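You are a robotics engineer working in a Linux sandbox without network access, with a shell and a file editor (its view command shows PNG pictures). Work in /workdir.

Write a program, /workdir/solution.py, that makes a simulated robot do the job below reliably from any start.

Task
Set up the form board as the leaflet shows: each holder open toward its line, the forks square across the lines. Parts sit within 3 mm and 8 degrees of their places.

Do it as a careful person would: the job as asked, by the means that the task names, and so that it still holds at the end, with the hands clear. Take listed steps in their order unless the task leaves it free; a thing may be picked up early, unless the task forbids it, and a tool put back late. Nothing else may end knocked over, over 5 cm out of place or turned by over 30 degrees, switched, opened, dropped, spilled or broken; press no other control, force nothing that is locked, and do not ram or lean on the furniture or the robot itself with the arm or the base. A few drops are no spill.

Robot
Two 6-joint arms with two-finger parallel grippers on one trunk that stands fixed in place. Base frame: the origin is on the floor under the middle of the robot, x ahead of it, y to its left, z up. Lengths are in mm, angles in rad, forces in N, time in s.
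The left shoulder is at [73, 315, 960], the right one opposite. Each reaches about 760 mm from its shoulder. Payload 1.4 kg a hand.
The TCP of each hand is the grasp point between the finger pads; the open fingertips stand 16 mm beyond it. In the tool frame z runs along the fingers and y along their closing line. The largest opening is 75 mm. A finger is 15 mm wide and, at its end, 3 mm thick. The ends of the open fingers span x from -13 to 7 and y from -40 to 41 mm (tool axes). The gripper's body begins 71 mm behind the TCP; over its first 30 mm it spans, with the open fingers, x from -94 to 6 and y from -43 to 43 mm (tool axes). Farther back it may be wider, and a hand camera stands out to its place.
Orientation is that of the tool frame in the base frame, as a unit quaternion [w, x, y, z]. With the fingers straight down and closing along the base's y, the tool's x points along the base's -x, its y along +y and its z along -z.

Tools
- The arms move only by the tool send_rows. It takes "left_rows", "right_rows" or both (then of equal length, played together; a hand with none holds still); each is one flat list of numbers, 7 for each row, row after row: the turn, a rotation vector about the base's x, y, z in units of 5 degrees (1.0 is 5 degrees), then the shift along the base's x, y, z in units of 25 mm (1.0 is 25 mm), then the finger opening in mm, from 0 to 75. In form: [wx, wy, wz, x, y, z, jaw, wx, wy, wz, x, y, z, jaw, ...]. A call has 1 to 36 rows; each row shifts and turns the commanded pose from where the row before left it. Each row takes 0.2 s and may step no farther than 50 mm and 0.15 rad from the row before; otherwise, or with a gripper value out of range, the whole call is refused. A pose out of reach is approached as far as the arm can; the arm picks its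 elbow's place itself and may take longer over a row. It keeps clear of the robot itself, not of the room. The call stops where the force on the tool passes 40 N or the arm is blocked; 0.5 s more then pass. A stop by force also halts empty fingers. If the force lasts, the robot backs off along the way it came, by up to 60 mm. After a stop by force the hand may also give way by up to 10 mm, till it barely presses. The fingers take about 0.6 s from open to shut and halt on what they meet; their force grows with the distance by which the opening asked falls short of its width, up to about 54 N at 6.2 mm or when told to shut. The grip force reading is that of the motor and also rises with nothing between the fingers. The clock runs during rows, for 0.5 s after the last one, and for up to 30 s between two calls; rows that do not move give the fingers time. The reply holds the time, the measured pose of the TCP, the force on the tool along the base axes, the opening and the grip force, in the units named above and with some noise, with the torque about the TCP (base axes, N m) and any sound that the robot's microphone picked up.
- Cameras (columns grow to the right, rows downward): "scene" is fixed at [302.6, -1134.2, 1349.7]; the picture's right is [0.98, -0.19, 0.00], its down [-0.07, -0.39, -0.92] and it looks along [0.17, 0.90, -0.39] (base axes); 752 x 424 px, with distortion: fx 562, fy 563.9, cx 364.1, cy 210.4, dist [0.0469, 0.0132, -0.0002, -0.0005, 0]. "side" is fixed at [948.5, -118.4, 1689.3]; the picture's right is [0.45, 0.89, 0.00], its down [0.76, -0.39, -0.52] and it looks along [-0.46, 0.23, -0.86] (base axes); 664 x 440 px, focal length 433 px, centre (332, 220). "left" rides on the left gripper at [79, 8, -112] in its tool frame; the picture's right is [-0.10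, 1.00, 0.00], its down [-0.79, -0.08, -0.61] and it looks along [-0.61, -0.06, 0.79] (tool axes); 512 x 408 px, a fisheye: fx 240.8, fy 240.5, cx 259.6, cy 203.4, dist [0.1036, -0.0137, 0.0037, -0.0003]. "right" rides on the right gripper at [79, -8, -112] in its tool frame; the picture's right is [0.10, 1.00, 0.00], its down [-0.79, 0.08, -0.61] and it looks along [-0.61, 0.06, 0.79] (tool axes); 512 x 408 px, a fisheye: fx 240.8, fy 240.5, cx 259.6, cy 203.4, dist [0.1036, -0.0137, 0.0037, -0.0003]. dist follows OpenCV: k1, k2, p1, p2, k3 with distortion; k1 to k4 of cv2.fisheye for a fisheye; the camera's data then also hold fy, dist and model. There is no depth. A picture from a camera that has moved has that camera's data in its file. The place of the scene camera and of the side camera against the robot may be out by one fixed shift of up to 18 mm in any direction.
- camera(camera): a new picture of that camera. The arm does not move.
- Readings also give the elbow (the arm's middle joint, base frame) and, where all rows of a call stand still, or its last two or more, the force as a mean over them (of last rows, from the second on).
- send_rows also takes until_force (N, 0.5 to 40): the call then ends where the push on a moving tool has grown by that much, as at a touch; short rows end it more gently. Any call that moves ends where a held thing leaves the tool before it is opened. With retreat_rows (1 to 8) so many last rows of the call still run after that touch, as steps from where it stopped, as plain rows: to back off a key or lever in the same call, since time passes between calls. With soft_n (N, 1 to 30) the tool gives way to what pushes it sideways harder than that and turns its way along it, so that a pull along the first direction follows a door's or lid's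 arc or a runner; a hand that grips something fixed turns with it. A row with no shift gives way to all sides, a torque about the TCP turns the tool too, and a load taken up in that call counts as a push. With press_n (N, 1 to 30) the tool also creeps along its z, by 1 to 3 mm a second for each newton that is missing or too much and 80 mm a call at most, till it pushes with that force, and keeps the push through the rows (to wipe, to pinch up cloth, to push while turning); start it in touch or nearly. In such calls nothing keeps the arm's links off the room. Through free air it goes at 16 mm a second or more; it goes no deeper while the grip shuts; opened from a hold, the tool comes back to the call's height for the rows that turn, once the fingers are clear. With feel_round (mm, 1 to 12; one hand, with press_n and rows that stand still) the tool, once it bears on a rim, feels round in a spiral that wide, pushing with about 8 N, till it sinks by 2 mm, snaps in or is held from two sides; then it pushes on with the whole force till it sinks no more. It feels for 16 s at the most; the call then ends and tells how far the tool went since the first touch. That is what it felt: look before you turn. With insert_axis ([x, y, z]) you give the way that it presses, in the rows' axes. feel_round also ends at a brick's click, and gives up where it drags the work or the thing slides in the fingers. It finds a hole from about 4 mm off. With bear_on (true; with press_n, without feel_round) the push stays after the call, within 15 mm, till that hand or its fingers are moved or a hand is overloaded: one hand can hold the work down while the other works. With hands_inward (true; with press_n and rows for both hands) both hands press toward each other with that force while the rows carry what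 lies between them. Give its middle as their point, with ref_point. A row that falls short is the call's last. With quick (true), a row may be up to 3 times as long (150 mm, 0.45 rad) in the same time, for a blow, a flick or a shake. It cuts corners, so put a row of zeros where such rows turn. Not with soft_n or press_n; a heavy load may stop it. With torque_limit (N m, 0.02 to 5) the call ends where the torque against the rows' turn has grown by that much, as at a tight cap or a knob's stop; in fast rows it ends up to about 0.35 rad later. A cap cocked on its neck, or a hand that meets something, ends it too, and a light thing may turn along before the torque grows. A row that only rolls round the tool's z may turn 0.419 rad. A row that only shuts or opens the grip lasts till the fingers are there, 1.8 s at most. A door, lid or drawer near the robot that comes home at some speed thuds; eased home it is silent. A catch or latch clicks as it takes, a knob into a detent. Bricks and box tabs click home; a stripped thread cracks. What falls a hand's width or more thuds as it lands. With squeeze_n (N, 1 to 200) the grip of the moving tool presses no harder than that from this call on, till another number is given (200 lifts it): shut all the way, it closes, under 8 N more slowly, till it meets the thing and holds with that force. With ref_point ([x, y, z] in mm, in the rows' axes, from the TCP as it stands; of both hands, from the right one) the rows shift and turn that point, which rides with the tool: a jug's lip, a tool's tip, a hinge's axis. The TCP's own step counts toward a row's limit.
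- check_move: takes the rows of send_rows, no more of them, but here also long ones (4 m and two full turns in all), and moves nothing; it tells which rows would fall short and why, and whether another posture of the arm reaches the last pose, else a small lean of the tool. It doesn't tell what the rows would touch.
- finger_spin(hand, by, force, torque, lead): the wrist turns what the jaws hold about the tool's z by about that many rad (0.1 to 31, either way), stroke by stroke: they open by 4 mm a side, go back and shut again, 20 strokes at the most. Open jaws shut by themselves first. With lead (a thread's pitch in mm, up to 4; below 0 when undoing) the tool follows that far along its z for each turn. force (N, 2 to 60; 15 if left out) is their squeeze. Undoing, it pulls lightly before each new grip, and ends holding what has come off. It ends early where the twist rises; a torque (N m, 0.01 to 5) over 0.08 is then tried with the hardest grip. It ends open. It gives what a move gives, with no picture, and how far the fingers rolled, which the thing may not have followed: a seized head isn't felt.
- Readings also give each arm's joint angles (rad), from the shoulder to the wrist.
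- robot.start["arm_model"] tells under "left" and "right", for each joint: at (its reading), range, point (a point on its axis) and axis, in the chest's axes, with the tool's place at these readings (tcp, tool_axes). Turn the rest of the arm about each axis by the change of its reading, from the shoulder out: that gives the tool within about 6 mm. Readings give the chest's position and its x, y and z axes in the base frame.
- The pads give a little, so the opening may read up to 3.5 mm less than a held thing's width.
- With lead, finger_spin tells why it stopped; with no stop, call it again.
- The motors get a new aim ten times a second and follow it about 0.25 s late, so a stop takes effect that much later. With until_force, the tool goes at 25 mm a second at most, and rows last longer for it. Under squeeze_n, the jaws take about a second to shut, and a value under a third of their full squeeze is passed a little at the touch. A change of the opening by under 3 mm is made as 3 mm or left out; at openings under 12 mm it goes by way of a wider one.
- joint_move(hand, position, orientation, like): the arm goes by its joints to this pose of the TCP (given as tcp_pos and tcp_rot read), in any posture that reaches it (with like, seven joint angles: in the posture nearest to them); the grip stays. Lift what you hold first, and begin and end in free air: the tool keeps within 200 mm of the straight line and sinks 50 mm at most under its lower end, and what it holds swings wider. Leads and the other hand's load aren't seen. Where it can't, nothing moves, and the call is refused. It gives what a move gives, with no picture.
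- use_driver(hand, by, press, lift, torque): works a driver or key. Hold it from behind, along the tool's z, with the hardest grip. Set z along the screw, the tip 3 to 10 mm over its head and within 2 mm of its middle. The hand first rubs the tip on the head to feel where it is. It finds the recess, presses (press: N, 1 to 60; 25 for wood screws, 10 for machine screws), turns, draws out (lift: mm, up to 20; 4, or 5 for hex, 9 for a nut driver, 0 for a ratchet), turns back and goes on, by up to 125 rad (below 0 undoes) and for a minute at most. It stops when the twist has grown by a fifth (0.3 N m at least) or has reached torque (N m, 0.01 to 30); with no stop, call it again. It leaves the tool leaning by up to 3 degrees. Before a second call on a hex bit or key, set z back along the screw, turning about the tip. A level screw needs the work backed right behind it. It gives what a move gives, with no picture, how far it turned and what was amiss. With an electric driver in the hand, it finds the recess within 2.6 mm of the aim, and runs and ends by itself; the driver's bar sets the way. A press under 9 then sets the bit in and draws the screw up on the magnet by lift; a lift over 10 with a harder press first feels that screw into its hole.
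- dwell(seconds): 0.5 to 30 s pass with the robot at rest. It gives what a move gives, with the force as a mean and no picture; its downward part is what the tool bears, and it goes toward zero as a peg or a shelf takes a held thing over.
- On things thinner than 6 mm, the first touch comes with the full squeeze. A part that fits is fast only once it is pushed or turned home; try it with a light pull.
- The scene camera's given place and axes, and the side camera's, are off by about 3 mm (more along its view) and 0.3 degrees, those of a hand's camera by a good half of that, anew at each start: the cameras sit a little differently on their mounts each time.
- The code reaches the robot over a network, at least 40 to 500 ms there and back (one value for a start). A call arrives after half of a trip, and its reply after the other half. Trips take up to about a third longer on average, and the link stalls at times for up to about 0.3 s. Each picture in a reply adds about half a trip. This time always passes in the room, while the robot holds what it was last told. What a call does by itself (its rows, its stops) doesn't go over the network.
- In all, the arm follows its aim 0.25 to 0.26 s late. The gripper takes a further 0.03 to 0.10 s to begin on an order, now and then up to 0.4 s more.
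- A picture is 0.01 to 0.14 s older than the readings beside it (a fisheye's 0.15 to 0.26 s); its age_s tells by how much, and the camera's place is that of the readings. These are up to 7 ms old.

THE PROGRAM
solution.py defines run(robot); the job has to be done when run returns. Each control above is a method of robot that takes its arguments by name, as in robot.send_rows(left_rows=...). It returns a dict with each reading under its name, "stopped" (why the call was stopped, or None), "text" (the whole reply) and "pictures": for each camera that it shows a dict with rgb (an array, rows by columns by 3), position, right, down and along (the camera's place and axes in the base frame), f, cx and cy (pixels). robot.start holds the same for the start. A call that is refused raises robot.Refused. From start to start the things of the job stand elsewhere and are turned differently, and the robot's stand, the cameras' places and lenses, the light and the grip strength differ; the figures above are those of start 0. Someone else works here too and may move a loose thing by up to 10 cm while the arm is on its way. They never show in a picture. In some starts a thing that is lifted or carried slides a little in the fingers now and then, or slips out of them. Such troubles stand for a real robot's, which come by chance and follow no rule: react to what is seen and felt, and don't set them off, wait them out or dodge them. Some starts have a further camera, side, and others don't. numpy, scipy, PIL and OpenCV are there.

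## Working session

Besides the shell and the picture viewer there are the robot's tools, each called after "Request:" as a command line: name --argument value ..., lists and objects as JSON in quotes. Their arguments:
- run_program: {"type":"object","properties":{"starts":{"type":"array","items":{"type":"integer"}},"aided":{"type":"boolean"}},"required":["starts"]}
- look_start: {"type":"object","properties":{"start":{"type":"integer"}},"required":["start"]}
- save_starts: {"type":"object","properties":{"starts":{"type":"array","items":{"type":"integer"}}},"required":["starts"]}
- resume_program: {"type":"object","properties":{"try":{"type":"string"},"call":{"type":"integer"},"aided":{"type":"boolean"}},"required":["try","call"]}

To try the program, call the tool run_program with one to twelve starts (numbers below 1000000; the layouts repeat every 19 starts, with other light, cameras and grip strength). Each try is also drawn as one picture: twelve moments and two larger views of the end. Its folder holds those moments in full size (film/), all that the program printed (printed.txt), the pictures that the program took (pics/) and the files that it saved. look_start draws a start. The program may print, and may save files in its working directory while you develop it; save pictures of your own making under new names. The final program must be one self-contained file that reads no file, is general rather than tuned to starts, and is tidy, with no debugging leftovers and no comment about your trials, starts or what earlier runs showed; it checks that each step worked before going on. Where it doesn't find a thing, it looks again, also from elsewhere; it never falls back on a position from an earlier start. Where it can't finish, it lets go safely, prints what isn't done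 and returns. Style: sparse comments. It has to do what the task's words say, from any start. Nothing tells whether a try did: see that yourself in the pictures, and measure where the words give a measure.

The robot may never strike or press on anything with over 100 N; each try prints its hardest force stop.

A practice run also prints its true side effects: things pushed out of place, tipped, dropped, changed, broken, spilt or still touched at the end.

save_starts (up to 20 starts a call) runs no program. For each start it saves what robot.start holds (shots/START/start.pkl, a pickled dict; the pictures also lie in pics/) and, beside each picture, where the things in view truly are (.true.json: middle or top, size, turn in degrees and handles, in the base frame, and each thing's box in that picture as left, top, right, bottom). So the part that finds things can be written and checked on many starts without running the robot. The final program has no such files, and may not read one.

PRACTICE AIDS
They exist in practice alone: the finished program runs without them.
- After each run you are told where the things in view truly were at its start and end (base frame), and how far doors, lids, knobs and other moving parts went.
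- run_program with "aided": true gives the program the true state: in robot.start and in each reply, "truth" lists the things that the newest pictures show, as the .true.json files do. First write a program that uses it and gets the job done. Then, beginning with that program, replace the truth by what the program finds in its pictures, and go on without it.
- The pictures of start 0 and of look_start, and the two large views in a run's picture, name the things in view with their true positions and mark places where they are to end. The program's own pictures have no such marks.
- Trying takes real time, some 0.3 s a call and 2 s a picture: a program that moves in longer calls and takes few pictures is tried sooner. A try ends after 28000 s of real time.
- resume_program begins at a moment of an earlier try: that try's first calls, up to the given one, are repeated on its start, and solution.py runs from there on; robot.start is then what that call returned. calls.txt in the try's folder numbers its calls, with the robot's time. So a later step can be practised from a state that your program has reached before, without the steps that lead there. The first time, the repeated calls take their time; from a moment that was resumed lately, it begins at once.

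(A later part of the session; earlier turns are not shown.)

```bash
cd /workdir && cat src/40_arm.py src/60_workplace.py
```

```text
# ---------------------------------------------------------------- an arm and its calibration

BOARD_GUESS = np.array([460.0, -30, 760])
# joint offsets, sag per N m, play against the last way, play with the load, wind-up, root pose, camera mount
CALIBRATION_MEAN = np.r_[np.zeros(6), np.array([0, 0.6, 0.7, 4.5, 4, 0, -2.6, -0.3, -0.3, -0.7, -0.7, -0.7,
                                                0, 0, 0, 1.7, 1.7, 1.7]) * 1e-3, [-0.08] * 6, np.zeros(12)]
CALIBRATION_SPREAD = np.r_[np.array([15, 15, 15, 45, 45, 45, 0.01, 0.3, 0.5, 2, 2, 2] + [0.6] * 12) * 1e-3, [0.03] * 6,
                           0.008, 0.015, 0.3, 200, 200, 15, [0.003] * 3, [1.7] * 3]
POSE_NOISE = np.array([1.5e-3] * 3 + [0.3] * 3)
PLAY = 0.005
# how far a joint's aim leads it by friction, by friction per N m and per N m of load
LEAD_MEAN = np.array([[4.2, 3.5, 3.5, 6.0, 8.5, 7.8], [0, 1.05, 0.9, 1, 1, 0], [0, -0.3, 0, 0, 0, 0]]) * 1e-3
LEAD_SPREAD = np.repeat([1.5, 0.25, 0.3], 6) * 1e-3
LEAD_NOISE = np.array([1.5, 3, 2.5, 3, 2, 2.5]) * 1e-3
COMMAND_SPREAD = np.r_[[0.005] * 3, [2.0] * 3, np.zeros(18)]
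LINK_BLEND = np.array([np.maximum(1 - np.abs(np.arange(6) - t), 0) for t in np.r_[1:3.1:0.2, 3.5, 4]])
HAND_BALLS = np.array([(0, 0, -20), (-60, 0, -80), (-15, 0, -80), (-44, 0, -125), (70, 0, -120.0)])


class Stopped(Exception):
    pass


class Arm:
    def __init__(self, robot, name):
        self.robot, self.name, self.side = robot, name, SIDE[name]
        self.root_in_base = np.asarray(robot.start["chest position"], float).round() + (60, 300 * self.side, 0)
        self.x, self.covariance = CALIBRATION_MEAN.copy(), np.diag(CALIBRATION_SPREAD ** 2)
        self.root_guess = shift(self.root_in_base - BOARD_GUESS)
        self.fixes, self.whites, self.way, self.q = [], [], np.zeros(6), None
        self.leads, self.lead_covariance = LEAD_MEAN.copy(), np.diag(np.r_[np.zeros(6), LEAD_SPREAD] ** 2)
        self.start_over(robot.start)
        self.jaw, self.partner = min(self.width, 75.0), None
        picture = self.picture(robot.start)
        self.lens = Lens(picture)
        self.given_mount = inv(self.sent) @ self.given_camera(picture)
        self.open_view = cv2.erode(self.lens.hand_depth(self.given_mount, 75), np.ones((25, 25))) > 1e3

    def picture(self, reply=None):
        if reply is None or self.name not in reply["pictures"]:
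            reply = self.robot.camera(camera=self.name)
        return reply["pictures"][self.name]

    def given_camera(self, picture):
        R = Rotation.from_matrix(np.array([picture[k] for k in ("right", "down", "along")]).T).as_matrix()
        return pose(R, picture["position"] - self.root_in_base)

    def read(self, reply):
        q = np.delete(np.asarray(reply[self.name + "_joint angles"], float), 2)
        if self.q is not None:
            self.way = np.clip(self.way + 2 * (q - self.q) / PLAY, -1, 1)
        self.q, self.width = q, reply[self.name + "_gripper_width"]
        self.force = np.asarray(reply[self.name + "_contact_force"], float)  #dev

    def start_over(self, reply):
        """At the start and after a stop, the robot's commanded pose is the measured one."""
        self.read(reply)
        self.aim, self.sent = self.q.copy(), forward(self.side, self.q)[0]
        self.lead_covariance[:6] = self.lead_covariance[:, :6] = 0
        self.lead_covariance += np.diag(COMMAND_SPREAD ** 2)

    # ---- where the hand truly is

    def joint_error(self, x, torque, way=0, lag=0):
        return (x[..., :6] + x[..., 6:12] * torque + x[..., 12:18] * way + x[..., 18:24] * np.tanh(torque / 0.05)
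                + x[..., 24:30] * lag)

    def root(self, x):
        return self.root_guess @ twist(x[..., 30:36])

    def mount(self, x):
        return self.given_mount @ twist(x[..., 36:42])

    def tool_at(self, x, q, torque, way, lag):
        return self.root(x) @ forward(self.side, q + self.joint_error(x, torque, way, lag))[0]

    @property
    def state(self):
        return self.q, gravity_torque(self.side, self.q), self.way.copy(), self.aim - self.q

    @property
    def tool(self):
        return self.tool_at(self.x, *self.state)

    def links(self, q):
        """Tool poses and points along the arm, in the board's frame, for joint readings q."""
        tool, joints, axes = forward(self.side, q + self.joint_error(self.x, gravity_torque(self.side, q)))
        wrist_motor = joints[..., 4:5, :] + 50 * self.side * axes[..., 4:5, :]
        points = np.concatenate([LINK_BLEND @ joints, wrist_motor], -2)
        return self.root(self.x) @ tool, carry(self.root(self.x), points)

    def bulk(self, q):
        """Middles of balls of about 50 mm radius that cover the arm and its hand."""
        tool, points = self.links(q)
        return np.concatenate([points, carry(tool, HAND_BALLS)], -2)

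    def solve(self, T, rough=False):
        """The joint readings at which the tool truly is at T."""
        q = inverse(self.side, inv(self.root(self.x)) @ T) - self.x[:6]
        return q if rough else q + self.x[:6] - self.joint_error(self.x, gravity_torque(self.side, q))

    def cameras(self, states):
        """Camera poses for the states, under the calibration and under each of its nudges."""
        x = (self.x + np.vstack([np.zeros(len(self.x)), np.diag(CALIBRATION_SPREAD * NUDGE)]))[:, None]
        return self.tool_at(x, *map(np.array, zip(*states))) @ self.mount(x)

    def expected_camera(self, state):
        cameras = self.cameras([state])[:, 0]
        J = untwist(inv(cameras[0]) @ cameras[1:]).T / NUDGE / CALIBRATION_SPREAD
        return cameras[0], J @ self.covariance @ J.T + np.diag((1.5 * POSE_NOISE) ** 2)

    def adopt(self, other):
        """Takes the board's place from the other arm as a first guess."""
        self.root_guess = other.root(other.x) @ shift(self.root_in_base - other.root_in_base)

    def calibrate(self, rounds=2):
        states, fixes = zip(*self.fixes)
        noise = np.ones((len(fixes), 1, 1)) * POSE_NOISE
        noise[-1] *= 0.5
        A, b, at = (np.array([getattr(f, k) for f in fixes]) for k in ("A", "b", "at"))
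        whiten = np.linalg.inv(np.linalg.cholesky(np.eye(6) + A * noise ** 2 @ np.swapaxes(A, 1, 2)))
        for k in range(rounds):
            miss = (whiten @ (A @ untwist(inv(at) @ self.cameras(states))[..., None] - b[..., None]))[..., 0]
            w = 1 / np.sqrt(1 + (miss[0] ** 2).sum(-1, keepdims=True) / 20) if k else 1.0
            J, r = ((miss[1:] - miss[0]) * w).reshape(len(self.x), -1).T / NUDGE, (miss[0] * w).ravel()
            covariance = np.linalg.inv(J.T @ J + np.eye(len(self.x)))
            pull = J.T @ r + (self.x - CALIBRATION_MEAN) / CALIBRATION_SPREAD
            self.x = self.x - covariance @ pull * CALIBRATION_SPREAD
        self.covariance = covariance * np.outer(CALIBRATION_SPREAD, CALIBRATION_SPREAD)

    def look(self, things=(), held=None, reply=None):
        """Takes a picture, places it by the board's marks and improves the calibration with it."""
        state = self.state
        T, covariance = self.expected_camera(state)
        view = View(self.picture(reply), self.lens, self.mount(self.x), T, self.width)
        things = list(things) + ([(held[0], view.tool @ held[1])] if held else [])
        unsure = np.sqrt(np.trace(covariance[:3, :3])) > 0.015
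        fix = view.register(T, covariance, things)
        if fix.share < 0.6 and (unsure or fix.expected > 20):
            others = [view.register(T, covariance * 9, things, guess, 7) for guess in view.board_guesses(T)]
            fix = max([fix] + [f for f in others if f.marks > 14 and f.share > 0.55], key=lambda f: f.marks)
        view.placed = fix.share > 0.5 and fix.marks > (30 if unsure else 3)
        view.sure, view.arm, view.state, view.covariance = view.placed or not unsure, self, state, covariance
        if view.placed:
            view.T, view.covariance = fix.T, fix.covariance
            if fix.marks > 25:
                self.whites.append(view.board_white())
            self.fixes.append((state, fix))
            self.calibrate(6 if unsure else 2)
            view.mount = self.mount(self.x)
        return view

    def replace(self, view, things):
        """Places an earlier picture anew, with the calibration as it is now."""
        view.T, view.covariance = self.expected_camera(view.state)
        fix = view.register(view.T, view.covariance, things)
        if fix.share > 0.5 and fix.marks > 3:
            view.T, view.covariance = fix.T, fix.covariance

    # ---- moving

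    def lead_terms(self, q, way):
        torque = gravity_torque(self.side, q)
        return np.stack(np.broadcast_arrays(way, way * np.abs(torque), torque), -2)

    def lead(self, q, way):
        return (self.lead_terms(q, way) * self.leads).sum(-2)

    def learn_lead(self, way):
        """Learns the friction, and how far the robot's commanded pose has drifted from the one reckoned here."""
        tool, points, axes = forward(self.side, self.aim)
        drift = np.linalg.pinv(np.c_[axes @ tool[:3, :3], np.cross(axes, tool[:3, 3] - points)].T)
        A = np.hstack([drift] + [np.diag(term) for term in self.lead_terms(self.q, way)])[way != 0]
        miss = (self.aim - self.q - self.lead(self.q, way))[way != 0]
        P = self.lead_covariance + np.diag((0.04 * COMMAND_SPREAD) ** 2)
        expected = A @ P @ A.T + np.diag(LEAD_NOISE[way != 0] ** 2)
        gain = P @ A.T @ np.linalg.inv(expected * np.maximum(np.diag(miss ** 2 / np.diag(expected) / 4), 1))
        step, self.lead_covariance = gain @ miss, P - gain @ A @ P
        self.leads += step[6:].reshape(3, 6)
        self.aim = self.aim - drift @ step[:6]
        self.sent = pose(self.sent[:3, :3] @ rot(-step[:3]), self.sent[:3, 3] - step[3:6])

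    def send(self, aims, jaw=None):
        """Sends joint aims as rows, one each 0.2 s, in steps that rounding does not change."""
        self.jaw = self.jaw if jaw is None else float(np.clip(jaw, 0, 75))
        rows = []
        for T in forward(self.side, np.asarray(aims))[0]:
            w, d = rotvec(T[:3, :3] @ self.sent[:3, :3].T), T[:3, 3] - self.sent[:3, 3]
            n = int(max(norm(w) / 0.148, norm(d) / 49)) + 1
            w, d = (w / n / rad(5)).round(3), (d / n).round(1)
            rows += [[*w, *(d / 25), self.jaw]] * n
            self.sent = pose(rot(n * w * rad(5)) @ self.sent[:3, :3], self.sent[:3, 3] + n * d)
        self.aim = aims[-1]
        for i in range(0, len(rows), 36):
            reply = self.robot.send_rows(**{self.name + "_rows": np.ravel(rows[i:i + 36]).tolist()})
            if reply["stopped"]:
                self.start_over(reply)
                self.partner.start_over(reply)
                raise Stopped(reply["stopped"])
            self.read(reply)

    def follow(self, path, jaw=None, free=True):
        """Takes the joints along a path of readings, leading each one by its friction."""
        steps = np.diff(np.vstack([self.q, path]), axis=0)
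        middle = self.lead(self.q, 0.0)
        ways = [np.clip((self.aim - self.q - middle) / (self.lead(self.q, 1.0) - middle), -1, 1)]
        for step in steps:
            ways.append(np.clip(np.where(ways[-1] * step > 0, ways[-1], 0) + step / 0.0015, -1, 1))
        aims = list(path + self.lead(path, np.array(ways[1:])))
        self.send(aims + aims[-1:], jaw)
        last = steps[-4:].sum(0)
        self.way = np.where(np.abs(last) > PLAY, np.sign(last), self.way)
        if free:
            self.learn_lead(np.where((np.abs(last) > 0.012) & (ways[-1] == np.sign(last)), ways[-1], 0))

    def settle(self, T, point=(0, 0, 0), within=0.8, tries=3):
        """Nudges the joints till a point of the tool is where it would be at pose T."""
        for _ in range(tries):
            miss = carry(self.tool, point) - carry(T, point)
            if norm(miss * (1, 1, 0.6)) < within:
                break
            goal = self.solve(T) - self.joint_error(self.x, 0, self.way) + self.x[:6]
            way = np.sign(goal - self.q) * (np.abs(goal - self.q) > np.array([1.2, 1.2, 1.5, 2.5, 2.5, 6]) * 1e-3)
            still = (self.aim + self.q + self.lead(self.q, 0.0)) / 2
            self.send([np.where(way, goal + self.lead(goal, 0.9 * way), still)] * 2)
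        return norm(carry(self.tool, point) - carry(T, point))

    def grip(self, jaw):
        """Moves the fingers alone, with the joints' aims eased so that the hand stays."""
        self.send([(self.aim + self.q + self.lead(self.q, 0.0)) / 2] * 5, jaw)

    def paced(self, path, speed):
        """Resamples a dense joint path into rows that start and end softly; speed in mm/s."""
        tools = forward(self.side, path)[0]
        steps = np.maximum(norm(np.diff(tools[:, :3, 3], axis=0)), 330 * norm(untwist(inv(tools[:-1]) @ tools[1:])[:, :3]))
        s = np.r_[0, np.cumsum(steps + 1e-6)]
        ramp = np.minimum(0.2 * speed, 2.0 * 1.7 ** np.arange(200))
        n = 1
        while True:
            pace = np.minimum(np.minimum(0.2 * speed, 3 * ramp[:n]), ramp[:n][::-1])
            if pace.sum() >= s[-1] or n == len(ramp):
                break
            n += 1
        return np.stack([np.interp(np.cumsum(pace) * s[-1] / pace.sum(), s, q) for q in path.T], 1)

    def travel(self, stops, speed=230, **options):
        """Goes through joint postures."""
        stops = [self.q] + list(stops)
        dense = np.vstack([np.linspace(a, b, 30) for a, b in zip(stops[:-1], stops[1:])])
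        self.follow(self.paced(dense, speed), **options)

    def glide(self, *poses, speed=80, **options):
        """Goes straight through tool poses."""
        poses = [self.links(self.q)[0]] + list(poses)
        dense = self.solve(np.array([blend(a, b, t) for a, b in zip(poses[:-1], poses[1:]) for t in np.linspace(0, 1, 12)]))
        dense = dense[np.isfinite(dense).all(1)]
        self.follow(self.paced(np.vstack([self.q, np.clip(dense, Q_LOW + 0.02, Q_HIGH - 0.02)]), speed), **options)

    def wiggle(self, poses, radii, rows=8):
        """Goes through tool poses, one for each level circle that it runs on the way."""
        t = np.arange(1, rows * (len(poses) - 1) + 1) / rows
        circle = np.interp(t, np.arange(len(radii)), radii)[:, None] * np.c_[np.cos(2 * PI * t), np.sin(2 * PI * t), 0 * t]
        along = [blend(poses[k], poses[k + 1], s - k) for s, k in zip(t, np.ceil(t - 1e-9).astype(int) - 1)]
        self.follow(self.solve(shift(circle) @ np.array(along)), free=False)

# ---------------------------------------------------------------- getting about and looking

class Unfinished(Exception):
    pass


class Workplace:
    """The arms and what is known of the bench."""

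    def __init__(self, robot):
        self.robot = robot
        self.arms = [Arm(robot, "right"), Arm(robot, "left")]
        self.arms[0].partner, self.arms[1].partner = self.arms[::-1]
        self.parts, self.views, self.failed_poses, self.leaflet, self.hold = [], [], [], None, None
        self.solids, self.station, self.grounds = [], None, {}
        self.random, self.numbers = np.random.default_rng(1), itertools.count()

    def set_station(self):
        arm = self.arms[0]
        self.solids = [BENCH] + STATION + [SHOULDER_PLATE.moved(arm.root(arm.x) @ shift(-arm.root_in_base))]
        self.solids += [] if self.leaflet is None else [LEAFLET.moved(self.leaflet)]
        self.station = Ground([([s], np.eye(4)) for s in self.solids])
        self.grounds = {}

    def things(self, without=None):
        return [(p.model, p.T) for p in self.parts if p is not without and p.T is not None]

    def ground(self, without=None):
        things = self.things(without)
        key = b"".join(T.tobytes() for _, T in things)
        if key not in self.grounds:
            self.grounds = dict(list(self.grounds.items())[-1:])
            self.grounds[key] = Ground([(m.solids, T) for m, T in things], self.station)
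        return self.grounds[key]

    def room(self, arm, q, ground, jaw, load=None, other=None):
        """The least room that the arm has in postures q, with a load given as points in the tool's frame."""
        tool, links = arm.links(q)
        near = finger_points(jaw) if load is None else np.vstack([finger_points(jaw), load])
        room = np.minimum(ground.room(carry(tool, near)).min(-1), ground.room(carry(tool, BODY_POINTS)).min(-1) - 4)
        room = np.minimum(room, ground.link_room(links[..., 5:, :]).min(-1))
        bulk = arm.bulk(q)
        if self.leaflet is None:
            room = np.minimum(room, LEAFLET_ZONE.distance(bulk).min(-1) - 45)
        there = arm.partner.bulk(arm.partner.q if other is None else other)
        return np.minimum(room, norm(bulk[..., None, :] - there).min((-1, -2)) - 105)

    def parked(self, arm):
        return inverse(arm.side, pose(rot(UP * 0.9 * arm.side) @ rot((0, -0.25, 0)) @ FINGERS_DOWN, (200, 260 * arm.side, 40)))

    def postures(self, arm, count, heights=(95, 230)):
        """Random postures with the hand over the bench, fingers roughly down."""
        u = self.random.uniform
        n = 6 * count
        yaw, reach = u(-1.5, 1.5, n), np.sqrt(u(140 ** 2, 560 ** 2, n))
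        R = rot(UP * yaw[:, None]) @ rot(np.c_[u(-0.5, 0.5, n), u(-0.8, 0.35, n), np.zeros(n)])
        R = R @ rot(UP * u(-1.8, 1.8, (n, 1))) @ FINGERS_DOWN
        p = arm.root(arm.x)[:3, 3] * (1, 1, 0) + np.c_[reach * np.cos(yaw), reach * np.sin(yaw), u(*heights, n)]
        q = arm.solve(pose(R, p), rough=True)
        return q[(joint_room(q) > 0.12) & (p[:, 0] > -260)][:count]

    def load(self, arm):
        if self.hold and self.hold.arm is arm:
            return carry(self.hold.H, self.hold.part.model.few_points)

    def route(self, arm, goal, jaw):
        """Postures that lead to the goal through free air, or None."""
        ground, load, jaw = self.ground(), self.load(arm), max(jaw, arm.width)
        ends = np.array([arm.q, goal])
        need = self.room(arm, ends, ground, jaw, load) - 1

        def spare(stops):
            stops = [arm.q] + list(stops) + [goal]
            q = np.vstack([np.linspace(a, b, int(np.abs(b - a).max() / 0.025) + 2) for a, b in zip(stops[:-1], stops[1:])])
            from_ends = norm(arm.links(q)[0][:, None, :3, 3] - arm.links(ends)[0][:, :3, 3])
            return (self.room(arm, q, ground, jaw, load) - np.minimum((need + 0.1 * from_ends).min(1), 14)).min()

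        options = [[]]
        for height in (30, 70, 120):
            lifted = arm.solve(shift(UP * height) @ arm.links(ends)[0], rough=True)
            lifted = [q for q in lifted if joint_room(q) > 0.03]
            options += [[q] for q in lifted] + [lifted]
        via = self.postures(arm, 400, (110, 300))
        via = via[np.argsort(norm((via[:, None] - ends) * (1, 1, 1, 0.6, 0.5, 0.3)).sum(1))[:25]]
        options += [[q] for q in via] + [lifted[:1] + [q] + lifted[1:] for q in via[:12]]
        return next((stops + [goal] for stops in options if spare(stops) >= 0), None)

    def go(self, arm, goal, jaw):
        """Moves an arm to a posture, the other arm out of the way first."""
        self.park(arm.partner)
        stops = self.route(arm, goal, jaw)
        if stops is not None:
            arm.travel(stops, jaw=jaw)
        return stops is not None

    def park(self, arm):
        if np.abs(arm.q - self.parked(arm)).max() > 0.1:
            stops = self.route(arm, self.parked(arm), arm.jaw)
            if stops is None:
                raise Unfinished(f"the {arm.name} arm has no free way back")
            arm.travel(stops)

    def picture(self, arm, reply=None):
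        view = arm.look(self.things(), self.hold and (self.hold.part.model, self.hold.H), reply)
        view.balls, view.number = arm.partner.bulk(arm.partner.q), next(self.numbers)
        if view.sure and not self.hold:
            self.views = self.views[-44:] + [view]
        return view

    def look(self, arm):
        return self.picture(arm)

    def find_board(self):
        """Finds the board in a start picture, or else from postures high over the bench."""
        tries = [(arm, None) for arm in self.arms]
        tries += [(arm, (r, yaw)) for arm in self.arms for r in (300, 380) for yaw in (0.8, 0.4, 1.1)]
        for arm, where in tries:
            if where:
                other = arm.partner
                other.travel([self.parked(other)])
                R = rot(-UP * arm.side * where[1])
                arm.travel([inverse(arm.side, pose(R @ rot((0, -0.2, 0)) @ FINGERS_DOWN, R @ (where[0], 0, 20)))])
            if self.picture(arm, None if where else self.robot.start).placed:
                arm.partner.adopt(arm)
                return self.set_station()
        raise Unfinished("the board was not found")

    def sight(self, arm, cameras, P, ground):
        """How well each camera pose shows each point, from 0 to 1."""
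        X = carry(inv(cameras), P)
        uv, reach = arm.lens.project(X), norm(X)
        at = np.clip(uv.astype(int), 0, arm.lens.size - 1)
        rays = unit(cameras[:, None, :3, 3] - P)
        seen = arm.lens.inside(uv, 25) & arm.open_view[at[..., 1], at[..., 0]] & ground.in_sight(P, rays)
        return seen * np.minimum((270 / reach) ** 2, 1) * np.clip(rays[..., 2] * 2.2 - 0.45, 0, 1)

    def viewpoints(self, arm, count=500, heights=(95, 230)):
        q = self.postures(arm, count, heights)
        q = q[self.room(arm, q, self.ground(), 75, other=self.parked(arm.partner)) > 19]
        return q, arm.links(q)[0] @ arm.mount(arm.x)

    def go_and_look(self, arm, q, worth):
        """Looks from the best posture that can be reached."""
        detour = (np.abs(q - arm.q) * (1, 1, 1, 0.7, 0.7, 0.5)).max(1)
        for k in np.argsort(-worth / (1 + 0.25 * detour))[:6]:
            if worth[k] > 0 and self.go(arm, q[k], 75):
                return self.look(arm)

    def survey(self, P, need, least=3.0, most=12, until=lambda: False):
        """Takes pictures till the points have been seen as well as needed, as far as they can be."""
        need = need * np.ones(len(P))
        for arm in sorted(self.arms, key=lambda a: -np.abs(a.q - self.parked(a)).max()):
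            mine = arm.side * (P[:, 1] - (self.arms[0].root(self.arms[0].x)[1, 3] + 300)) > -60
            for _ in range(most):
                q, cameras = self.viewpoints(arm)
                if len(arm.fixes) < 2:
                    worth = self.sight(arm, cameras, HOLE_MARKS + (0, 0, 5), self.ground()).sum(1) * least
                else:
                    worth = np.minimum(self.sight(arm, cameras, P[mine], self.ground()), np.minimum(need[mine], 0.7)).sum(1)
                if not len(q) or worth.max() < least or until():
                    break
                view = self.go_and_look(arm, q, worth)
                if view and view.sure:
                    need = np.maximum(need - np.minimum(self.sight(arm, view.T[None], P, self.ground())[0], 0.7), 0)

    def bench_points(self, step=28):
        P = np.stack(np.meshgrid(np.arange(-195, 320, step), np.arange(-620, 621, step), [0.0]), -1).reshape(-1, 3)
        P[:, 2] = self.station.top(P) + 12
        reach = np.min([norm((P - a.root(a.x)[:3, 3])[:, :2]) for a in self.arms], axis=0)
        return P[(P[:, 2] < 14) & (P[:, 2] > TABLE) & (reach < 740)]
```

```bash
cd /workdir && cat src/65_lookout.py src/70_planning.py
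```

```text
# ---------------------------------------------------------------- keeping track of the parts

Fit = collections.namedtuple("Fit", "T covariance value inside edges lead")


class Part:
    def __init__(self, colour, fit, since):
        self.colour, self.model, self.since, self.failures = colour, MODELS[colour], since, 0
        self.take(fit)

    def take(self, fit):
        self.fit, self.T = fit, fit.T

    @property
    def centre(self):
        return carry(self.T, self.model.centre)


class Lookout(Workplace):
    def __init__(self, robot):
        super().__init__(robot)
        self.stocked, self.lost = False, {}

    def read_views(self, views):
        for view in views:
            view.evidence = Evidence(view, self.solids, view.balls)

    def find_leaflet(self):
        """Lays the leaflet's foot where no picture shows the mat, with mat round it."""
        cells = np.stack(np.meshgrid(np.arange(100, 500, 3.0), np.arange(-480, 480, 3.0), [TABLE], indexing="ij"), -1)[:, :, 0]
        mat = np.zeros(cells.shape[:2], np.float32)
        for view in self.views:
            seen = view.evidence.maps["mat"] * view.evidence.bench / np.float32(100)
            uv = view.project(cells)
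            mat += sample(seen, uv) * view.lens.inside(uv) * (norm(cells - view.T[:3, 3]) < 600)
        mat = cv2.GaussianBlur(ramp(mat, 0.3, 1), (0, 0), 1)

        def border(out):
            return np.array([(-out, y, 0) for y in np.linspace(-210, 210, 43)]
                            + [(x, s * (210 + out), 0) for s in (1, -1) for x in np.arange(0, 90, 6)])

        def score(T):
            def seen(P):
                return sample(mat, ((carry(T, P)[..., :2] - cells[0, 0, :2]) / 3)[..., ::-1]).mean(1)
            return seen(border(5)) + seen(border(16)) - 2 * seen(border(-5)) - 2 * seen(border(-25) + (10, 0, 0))

        best, spread = np.array([230, 0, 0.0]), np.array([90, 170, 0.45])
        for k in range(7):
            tried = best + self.random.uniform(-1, 1, (3000 if k else 12000, 3)) * spread * 0.45 ** k
            T = pose(rot(UP * tried[:, 2:]), tried * (1, 1, 0))
            value = score(T)
            best = tried[value.argmax()]
        if value.max() > 0.6:
            self.leaflet = T[value.argmax()]
            self.set_station()

    def best_views(self, views, centre, things, count=4):
        """The pictures that show a place best, from different sides, oldest first; the newest is preferred."""
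        P = centre + 9 * np.vstack([np.eye(3), -np.eye(3)[:2], np.zeros(3)])
        rays = unit(np.array([v.T[:3, 3] for v in views]) - centre)
        worth = np.array([self.shown(v, P, things).mean() ** 2 * min((230 / norm(v.T[:3, 3] - centre)) ** 2, 1.3) for v in views])
        chosen, least = [], 0.12 * worth.max()
        worth[-1] *= 2
        while len(chosen) < count and worth.max() > least:
            chosen.append(worth.argmax())
            worth *= np.clip(angle(rays, rays[chosen[-1]]) / 0.6, 0.3, 1)
            worth[chosen] = 0
        return [views[k] for k in sorted(chosen)]

    @staticmethod
    def shown(view, P, things=()):
        at = np.clip(np.rint(view.project(P)).astype(int), 0, view.lens.size - 1)
        return view.unhidden(P, things) & (view.evidence.front[at[..., 1], at[..., 0]] > norm(P - view.T[:3, 3]) - 3)

    def fit(self, colour, centre, views, things, guess=None, search=False):
        """The pose of a part near a place: searched among all poses, or only near a guess."""
        model = MODELS[colour]
        patches = [Patch(v, centre, model.reach + 18, colour, things) for v in views]
        bearing = [s for s in self.solids if s.distance(centre) < model.radius + 25]

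        def score(T, coarse=0):
            gap = support_gap(model, T, bearing)
            unlikely = np.minimum(0.03 * np.maximum(gap - 1.5, 0), 0.4) + 0.06 * np.maximum(-gap - 1.5, 0)
            return match(patches, T, coarse) - unlikely * (0.4 if coarse else 1)

        if guess is None or search:
            T = seeds_near(model, centre, self.random)
            T, _ = climb(score, T, model.centre, np.repeat([0.3, 4], 3), self.random, (90, 50, 30, 16, 8, 5), 4)
            best = T[distinct(model, T, 3)] if guess is None else np.array([T[0], guess])
            T = np.concatenate([best[1:], best[0] @ model.lookalikes])
            T, value = climb(score, T, model.centre, np.repeat([0.12, 2.5], 3), self.random, (26, 14, 8, 6, 5, 4), 2, 24)
        else:
            T, value = climb(score, guess[None], model.centre, np.repeat([0.06, 2], 3), self.random, (1,) * 6, 2, 50)
        rivals = [k for k in distinct(model, T, 3) if value[k] > value[0] - 0.2]
        prior = np.diag(np.repeat([0.08, 4.0], 3) ** 2)
        fits = [polish(patches, T[k], prior, resting_pulls(model, bearing)) for k in rivals]
        values = np.maximum(score(np.array([f[0] for f in fits])), value[rivals] - 0.03)
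        best = values.argmax()
        inside, edges, seen = sum(p.worth * np.array(p.measure(fits[best][0][None]))[:, 0] for p in patches)
        lead = values[best] - np.max(np.delete(values, best), initial=values[best] - 0.25)
        return Fit(*fits[best], values[best], inside / (seen + 0.05), edges / (seen + 0.05), lead)

    def candidates(self, colour, views):
        """Places where patches of a colour in the pictures agree, with their votes."""
        found = [(v.T[:3, 3], ray, reach) for v in views for ray, reach in zip(*blobs(v, colour))]
        if not found:
            return []
        heights = np.arange(-10, {"orange": 36, "black": 14}.get(colour, 24), 3.0)
        P = np.array([eye + np.outer(reach + heights / ray[2], ray) for eye, ray, reach in found])
        above = P[..., 2] - self.station.top(P)
        votes, weight = np.zeros(P.shape[:2]), np.full(P.shape[:2], 0.3)
        for v in views:
            worth = self.shown(v, P) * np.minimum((260 / norm(P - v.T[:3, 3])) ** 2, 1)
            votes += worth * sample(cv2.blur(v.evidence.maps[colour] / np.float32(100), (5, 5)), v.project(P))
            weight += worth
        votes = votes / weight - 0.002 * np.abs(above - 18) - 2 * ((above < 2) | (above > 70))
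        best = votes.argmax(1)
        return sorted(((votes[i, k], P[i, k], found[i][0]) for i, k in enumerate(best)), key=lambda c: -c[0])

    def explained(self, P, eye):
        """Whether a known part lies on the line from the eye through the point."""
        rays = unit(P + 2.5 * np.vstack([np.eye(3), -np.eye(3)]) - eye)
        return any(np.isfinite(depth(m.solids, carry(inv(T), eye), rays @ T[:3, :3])).any()
                   for m, T in self.things() if norm(np.cross(rays[0], carry(T, m.middle) - eye)) < m.radius + 5)

    def missing(self, colour):
        return STOCK[colour] - sum(p.colour == colour for p in self.parts)

    def detect(self, views, colours=("red", "blue", "yellow", "green", "orange", "black", "white")):
        """Adds the parts of these colours that the pictures show and that are not known yet."""
        for colour in colours:
            tried = []
            for vote, P, eye in self.candidates(colour, views):
                surplus = self.missing(colour) <= 0
                if vote < (0.4 if surplus else 0.08) or len(tried) > 12:
                    break
                if self.explained(P, eye) or any(norm(P - Q) < 9 for Q in tried):
                    continue
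                tried.append(P)
                chosen = self.best_views(views, P, self.things())
                fit = chosen and self.fit(colour, P, chosen, self.things())
                if fit and self.believable(colour, fit) and fit.value > 0.55 * surplus:
                    self.parts.append(Part(colour, fit, views[0].number))

    def believable(self, colour, fit, part=None):
        mine = carry(fit.T, MODELS[colour].few_points)
        overlap = max((np.mean(distance(m.solids, carry(inv(T), mine)) < -1) for m, T in self.things(part)), default=0)
        return fit.value > 0.3 and fit.inside + 0.6 * fit.edges > 0.36 and overlap < 0.1

    def views_since(self, number):
        return [v for v in self.views if v.number >= number]

    def refit(self, part, search=False):
        views = self.views_since(part.since)
        views = views and self.best_views(views, part.centre, self.things(part))
        if views:
            part.take(self.fit(part.colour, part.centre, views, self.things(part), part.T, search))

    def take_stock(self):
        """Reads the pictures so far: the leaflet's place, then the parts."""
        for view in self.views:
            view.arm.replace(view, self.things())
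        self.read_views(self.views)
        self.find_leaflet()
        self.read_views(self.views)
        self.detect(self.views)
        for view in self.views:
            view.arm.replace(view, self.things())
        for part in self.parts:
            self.refit(part, search=part.fit.lead < 0.12)
        self.stocked = True

    def forget(self, part, where, since):
        self.parts.remove(part)
        self.lost[part.colour] = where, since

    def review(self, view):
        """Follows what a new picture shows to have changed."""
        for part in [p for p in self.parts if p.T is not None and p.since <= view.number]:
            things = self.things(part)
            if norm(part.centre - view.T[:3, 3]) > 340 or self.shown(view, carry(part.T, part.model.hull), things).mean() < 0.3:
                continue
            patch = Patch(view, part.centre, part.model.reach + 4, part.colour, things)
            inside, edges, seen = np.ravel(patch.measure(part.T[None], 1))
            if seen < 0.6 or (inside + 0.6 * edges) / seen > 0.5 * min(part.fit.value, 1):
                continue
            fit = self.fit(part.colour, part.centre, [view], things, part.T, True)
            self.log('review', part.colour, part.centre, np.array([inside, edges, seen, part.fit.value]), np.array(fit[2:]), np.array(part.model.apart(fit.T, part.T)))  #dev
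            if not self.believable(part.colour, fit, part):
                if fit.inside < -0.15 or inside / seen < -0.3:
                    self.forget(part, part.centre[None], view.number)
            elif fit.value > inside + 0.6 * edges + 0.25 and np.any(np.greater(part.model.apart(fit.T, part.T), (5, 0.3))):
                part.take(fit)
                part.since = view.number
        self.detect([view])

    def look(self, arm):
        view = self.picture(arm)
        if self.stocked:
            self.read_views([view])
            if view.sure:
                self.review(view)
        return view

    def search(self, colour):
        """Looks for a part: round where it was last seen, then all over the bench."""
        where, since = self.lost.pop(colour, (None, 0))
        P, known = self.bench_points(20), self.missing(colour)
        areas = [] if where is None else [P[cKDTree(where[:, :2]).query(P[:, :2])[0] < r] for r in (115, 240)]
        for area in areas + [P]:
            since = next(self.numbers) if area is P else since
            self.survey(area, 1.1, max(len(area) / 150, 2), until=lambda: self.missing(colour) < known)
            if self.missing(colour) >= known and self.views_since(since):
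                self.detect(self.views_since(since), [colour])
            if self.missing(colour) < known:
                return

# ---------------------------------------------------------------- grasps and moves

Grasps = collections.namedtuple("Grasps", "tools widths costs")
Hold = collections.namedtuple("Hold", "arm part H width")
Step = collections.namedtuple("Step", "cost part arm grasp pick opening target")
PAD_MIDDLE = np.array([1.0, 0, 6])
PAD = np.array([(x, 0, z) for z in np.arange(-11, 15.0, 2) for x in np.arange(5.5, -3 - 0.71 * (15.5 - z), -2)])
ACROSS = {"y": np.eye(3), "x": rot((0, 0, PI / 2)), "z": rot((PI / 2, 0, 0))}
# per kind: the closing direction, the width, where the pads' middle may lie (x, y, z) and an extra cost
GRIPS = {"holder": [("y", 35.6, ((-9, 0, 9), [0], (12, 16)), 0), ("x", 45.6, ([0], (-13, 0, 13), (7, 12)), 0.7),
                    ("z", 23.3, ((0, 8, 15), (-13, 13), [12]), 1.2), ("z", 29.3, ([-20], (-11, 11), [15]), 1.5)],
         "nest": [("y", 24, ([0], [0], (12, 17, 22)), 0)],
         "post": [("y", 13, ([0], [0], (16, 24, 32, 40)), 0)],
         "fork": [("y", 13.6, ((-5, 0, 5), [0], (7, 10, 12)), 0), ("x", 26.4, ([0], [0], (4, 8)), 1.5)]}
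# per kind: which way of the part points down when it lies still, and about how many more moves it then needs
RESTS = {"holder": [((0, 0, -1), 1), ((0, 0.67, -0.74), 1), ((0, -0.67, -0.74), 1), ((-1, 0, 0), 2), ((0, 1, 0), 2), ((0, -1, 0), 2)],
         "nest": [((1, 0, 0), 2)], "post": [((1, 0, 0), 2)], "fork": [((0, 1, 0.05), 3), ((1, 0, -0.1), 2)]}


@functools.cache
def grasps_of(model):
    """Tool poses in the part's frame at which both pads bear on it."""
    found = []
    for across, width, points, extra in GRIPS[model.kind]:
        flips = (0, PI) if model.symmetry == 1 else (0,)
        for p, flip, pitch in itertools.product(itertools.product(*points), flips, rad(np.arange(-180, 180, 7.5))):
            G = pose(ACROSS[across] @ rot(UP * flip) @ rot((0, pitch, 0)) @ FINGERS_DOWN, p) @ shift(-PAD_MIDDLE)
            x, y, z = carry(inv(G), model.points).T
            behind_finger = (np.abs(y) > width / 2 + 1) & (z < 17.5) & (x < 8.5) & (x > -5 - np.minimum(15.5 - z, 60))
            if z.min() < -56 or (behind_finger.any() and model is not POST):
                continue
            borne = min((distance(model.solids, carry(G, PAD + (0, s * (width / 2 - 0.8), 0))) < 0) @ np.where(PAD[:, 2] > 0, 4, 1.5)
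                        for s in (1, -1))
            if borne > 40:
                found.append((G, width, extra + 50 / borne + 2 * behind_finger.any()))
    return Grasps(*map(np.array, zip(*found)))


@functools.cache
def rests_of(model):
    facets = ConvexHull(model.hull).equations
    best = [facets[(facets[:, :3] @ unit(down)).argmax()] for down, _ in RESTS[model.kind]]
    return [(pose(align(f[:3], -UP), -f[3] * UP), moves) for f, (_, moves) in zip(best, RESTS[model.kind])]


def spins(model, T):
    """The poses that are the same as T for this part."""
    if model.symmetry == 0 and abs(T[2, 2]) < 0.99:
        T = T @ turn(UP * np.arctan2(T[2, 1], T[2, 0]))
    return T @ turn(UP * np.linspace(0, 2 * PI, model.symmetry or 24, endpoint=False)[:, None])


def way_up(tool):
    """The steepest direction in which the open fingers can leave a part."""
    return unit(UP - tool[..., 2:3, 1] * tool[..., :3, 1])


def span(model, tools):
    return 2 * np.abs(carry(inv(tools), model.hull)[..., 1]).max(-1)


class Planner(Lookout):
    def strain(self, arm, tools, spans, ground, picking, lenient=False):
        """How awkward each tool pose is (inf if it can't be used), and the opening to use there."""
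        cost, opening = np.full(len(tools), np.inf), np.zeros(len(tools))
        least = 1.5 if lenient or (self.hold and not picking) else 3
        k = np.flatnonzero((tools[:, 2, 2] < -0.3) & (np.abs(tools[:, 2, 1]) < 0.8))
        for bad_arm, bad in self.failed_poses:
            if bad_arm is arm:
                k = k[norm(untwist(inv(bad) @ tools[k]) * np.repeat([1 / 0.2, 1 / 12], 3)) > 1] if len(k) else k
        if len(k):
            q = arm.solve(shift(way_up(tools[k]) * np.array([0, 35, 75])[:, None, None]) @ tools[k], rough=True)
            slack = joint_room(q)
            ok = slack[:2].min(0) > 0.015 * least
            k, q, slack = k[ok], q[0, ok], slack[:, ok]
        if not len(k):
            return cost, opening
        T = tools[k]
        links = arm.links(q)[1][:, 5:]
        room = np.minimum(ground.room(carry(T, BODY_POINTS)).min(1) - 3, ground.link_room(links).min(1))
        base = (0.7 * ramp(slack[:2].min(0), 0.3, 0.045) + 0.5 * (slack[2] < 0.03) + 0.04 * np.maximum(12 - room, 0) ** 2
                + 0.6 * angle(T[:, :3, 2], -UP) ** 2 + 1.5 * T[:, 2, 1] ** 2)
        k, T, base = k[room >= least], T[room >= least], base[room >= least]

        def finger_room(jaw):
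            aside = np.sign(FINGERS[:, 1:2]) * (jaw[:, None, None] / 2 * T[:, None, :3, 1])
            return ground.room(carry(T, FINGERS) + aside + 3 * UP).min(1, initial=99)

        shut = finger_room(spans[k])
        for gap, extra in ((22, 0), (11, 0.8)) if picking else ((12, 0), (7, 0.5)):
            jaw = np.minimum(spans[k] + gap, 75)
            room = np.minimum(shut, finger_room(jaw))
            value = np.where(room >= least, base + extra + 0.07 * np.maximum(8 - room, 0) ** 2, np.inf)
            opening[k] = np.where(value < cost[k], jaw, opening[k])
            cost[k] = np.minimum(value, cost[k])
        return cost, opening

    def options(self, arm, model, T, grasps, ground, picking, askew=False):
        """For each grasp on the part at T: its cost, the tool's pose and the opening. Askew, the fingers straighten the part."""
        poses = spins(model, T)
        if askew:
            poses = moved_about(poses[:, None], model.centre, 0.3 * np.vstack([np.eye(6)[:3], -np.eye(6)[:3]])).reshape(-1, 4, 4)
        tools = poses[:, None] @ grasps
        spans = np.broadcast_to(span(model, grasps) + 0.3 * model.radius * askew, tools.shape[:2])
        cost, opening = (x.reshape(spans.shape) for x in self.strain(arm, tools.reshape(-1, 4, 4), spans.ravel(), ground, picking))
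        best = cost.argmin(0), np.arange(len(grasps))
        return cost[best], tools[best], opening[best]

    def is_free(self, model, T, ground, gap=3):
        P = carry(T, model.few_points)
        return ground.room(P + (np.maximum(P[:, 2:], self.station.top(P)[:, None] + gap + 1) - P[:, 2:]) * UP).min() >= gap

    def waysides(self, part, ground, count):
        """Poses in which the part could wait, each with a cost and about how many more moves it then needs."""
        model, found = part.model, []
        if len(model.pins) == 1:
            holes = SPARE_HOLES + [p[:2] for p in NEST_PLACES + POST_PLACES + FORK_PLACES] + HOLDER_HOLES
            seats = [place_pose((*h, yaw)) for h in holes for yaw in range(0, 180, 30 if model.symmetry else 180)]
        else:
            seats = [place_pose((x, y, yaw + more)) for x, y, yaw in HOLDER_PLACES.values() for more in (0, 180)]
        found = [(T, 0.0 if norm(T[:2, 3] - SPARE_HOLES).min() < 1 else 0.4, 1) for T in seats if self.is_free(model, T, ground, 6)]
        wanted, rests = len(found) + count, rests_of(model)
        for _ in range(30 * count):
            rest, moves = rests[self.random.integers(len(rests))]
            T = turn(UP * self.random.uniform(0, 2 * PI)) @ rest
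            at = self.random.uniform((-170, -470, 0), (90, 470, 0))
            at[2] = self.station.top(at)
            T = shift(at - carry(T, model.centre) * (1, 1, 0)) @ T
            P = carry(T, model.few_points)
            feet = P[P[:, 2] < at[2] + 3]
            level = np.abs(self.station.top(at + 1.3 * (P - at)) - at[2]).max() < 0.5 and TABLE - 1 < at[2] < 1
            if level and HOLES.query(feet[:, :2])[0].min() > 11 and self.is_free(model, T, ground, 12):
                found.append((T, 1.5 if T[2, 2] > 0.99 else 0.8, moves))
            if len(found) == wanted:
                break
        return found

    def picks(self, part, ground, hold=None):
        """Per arm: the grasps that can be had now, with their costs, tool poses and openings."""
        if hold:
            return {hold.arm: (inv(hold.H)[None], np.zeros(1), [None], [None])}
        grasps, found = grasps_of(part.model), {}
        for askew in (False, True):
            for arm in self.arms:
                cost, tools, openings = self.options(arm, part.model, part.T, grasps.tools, ground, True, askew)
                k = np.flatnonzero(np.isfinite(cost))
                if len(k):
                    found[arm] = grasps.tools[k], (cost + grasps.costs)[k] + 3 * askew, tools[k], openings[k]
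            if found:
                break
        return found

    def best_step(self, part, picks, target, ground):
        steps = [Step(np.inf, part, *[None] * 5)]
        for arm, (grasps, costs, tools, openings) in picks.items():
            total = costs + self.options(arm, part.model, target, grasps, ground, False)[0]
            k = total.argmin()
            steps.append(Step(total[k], part, arm, grasps[k], tools[k], openings[k], target))
        return min(steps, key=lambda s: s.cost)

    def some(self, costs, count):
        """Indices of a few cheap entries, not all alike."""
        order = np.argsort(costs + self.random.uniform(0, 2.5, len(costs)))[:count]
        return order[np.isfinite(costs[order])]

    def relay(self, part, goal, picks, ground, count):
        """The best first step by way of a wayside."""
        model, grasps, lasts = part.model, grasps_of(part.model), {}
        few = 60 if model.symmetry else 14
        picks = {arm: tuple(np.asarray(x)[k] for x in pick) for arm, pick in picks.items() for k in [self.some(pick[1], few)]}
        for arm in self.arms:
            costs = self.options(arm, model, goal, grasps.tools, ground, False)[0] + grasps.costs
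            k = self.some(costs, 2 * few)
            if len(k):
                lasts[arm] = grasps.tools[k], costs[k]
        best = Step(np.inf, part, *[None] * 5)
        for T, extra, moves in self.waysides(part, ground, count) if lasts else []:
            if part.T is not None and np.all(np.less(model.apart(T, part.T), (15, 0.3))):
                continue
            step = self.best_step(part, picks, T, ground)
            if step.cost + extra + 3 < best.cost:
                rest = min((costs + self.options(arm, model, T, tools, ground, True)[0]).min() for arm, (tools, costs) in lasts.items())
                far = min(norm((T[:3, 3] - arm.root(arm.x)[:3, 3])[:2]) for arm in lasts)
                total = step.cost + extra + 3 + min(rest, 8 + 6 * moves + abs(far - 380) / 60)
                best = min(best, step._replace(cost=total), key=lambda s: s.cost)
        return best

    def plan(self, parts, goal, hold=None):
        """The next step towards having one of the parts at the goal, or None."""
        steps, picks = [], {}
        for part in parts:
            ground = self.ground(part)
            if self.is_free(part.model, goal, ground, 1.5):
                picks[part] = self.picks(part, ground, hold)
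                steps.append(self.best_step(part, picks[part], goal, ground))
        steps = [s._replace(cost=s.cost + 2 * s.part.failures) for s in steps]
        easiest = sorted((p for p in picks if picks[p]), key=lambda p: min(x[1].min() for x in picks[p].values()) + 2 * p.failures)
        for part, count, good in [(p, 50, 5) for p in easiest[:1]] + [(p, 250, 17) for p in easiest[:2]]:
            if min(s.cost for s in steps) > good:
                steps.append(self.relay(part, goal, picks[part], self.ground(part), count))
        return min((s for s in steps if np.isfinite(s.cost)), key=lambda s: s.cost, default=None)
```

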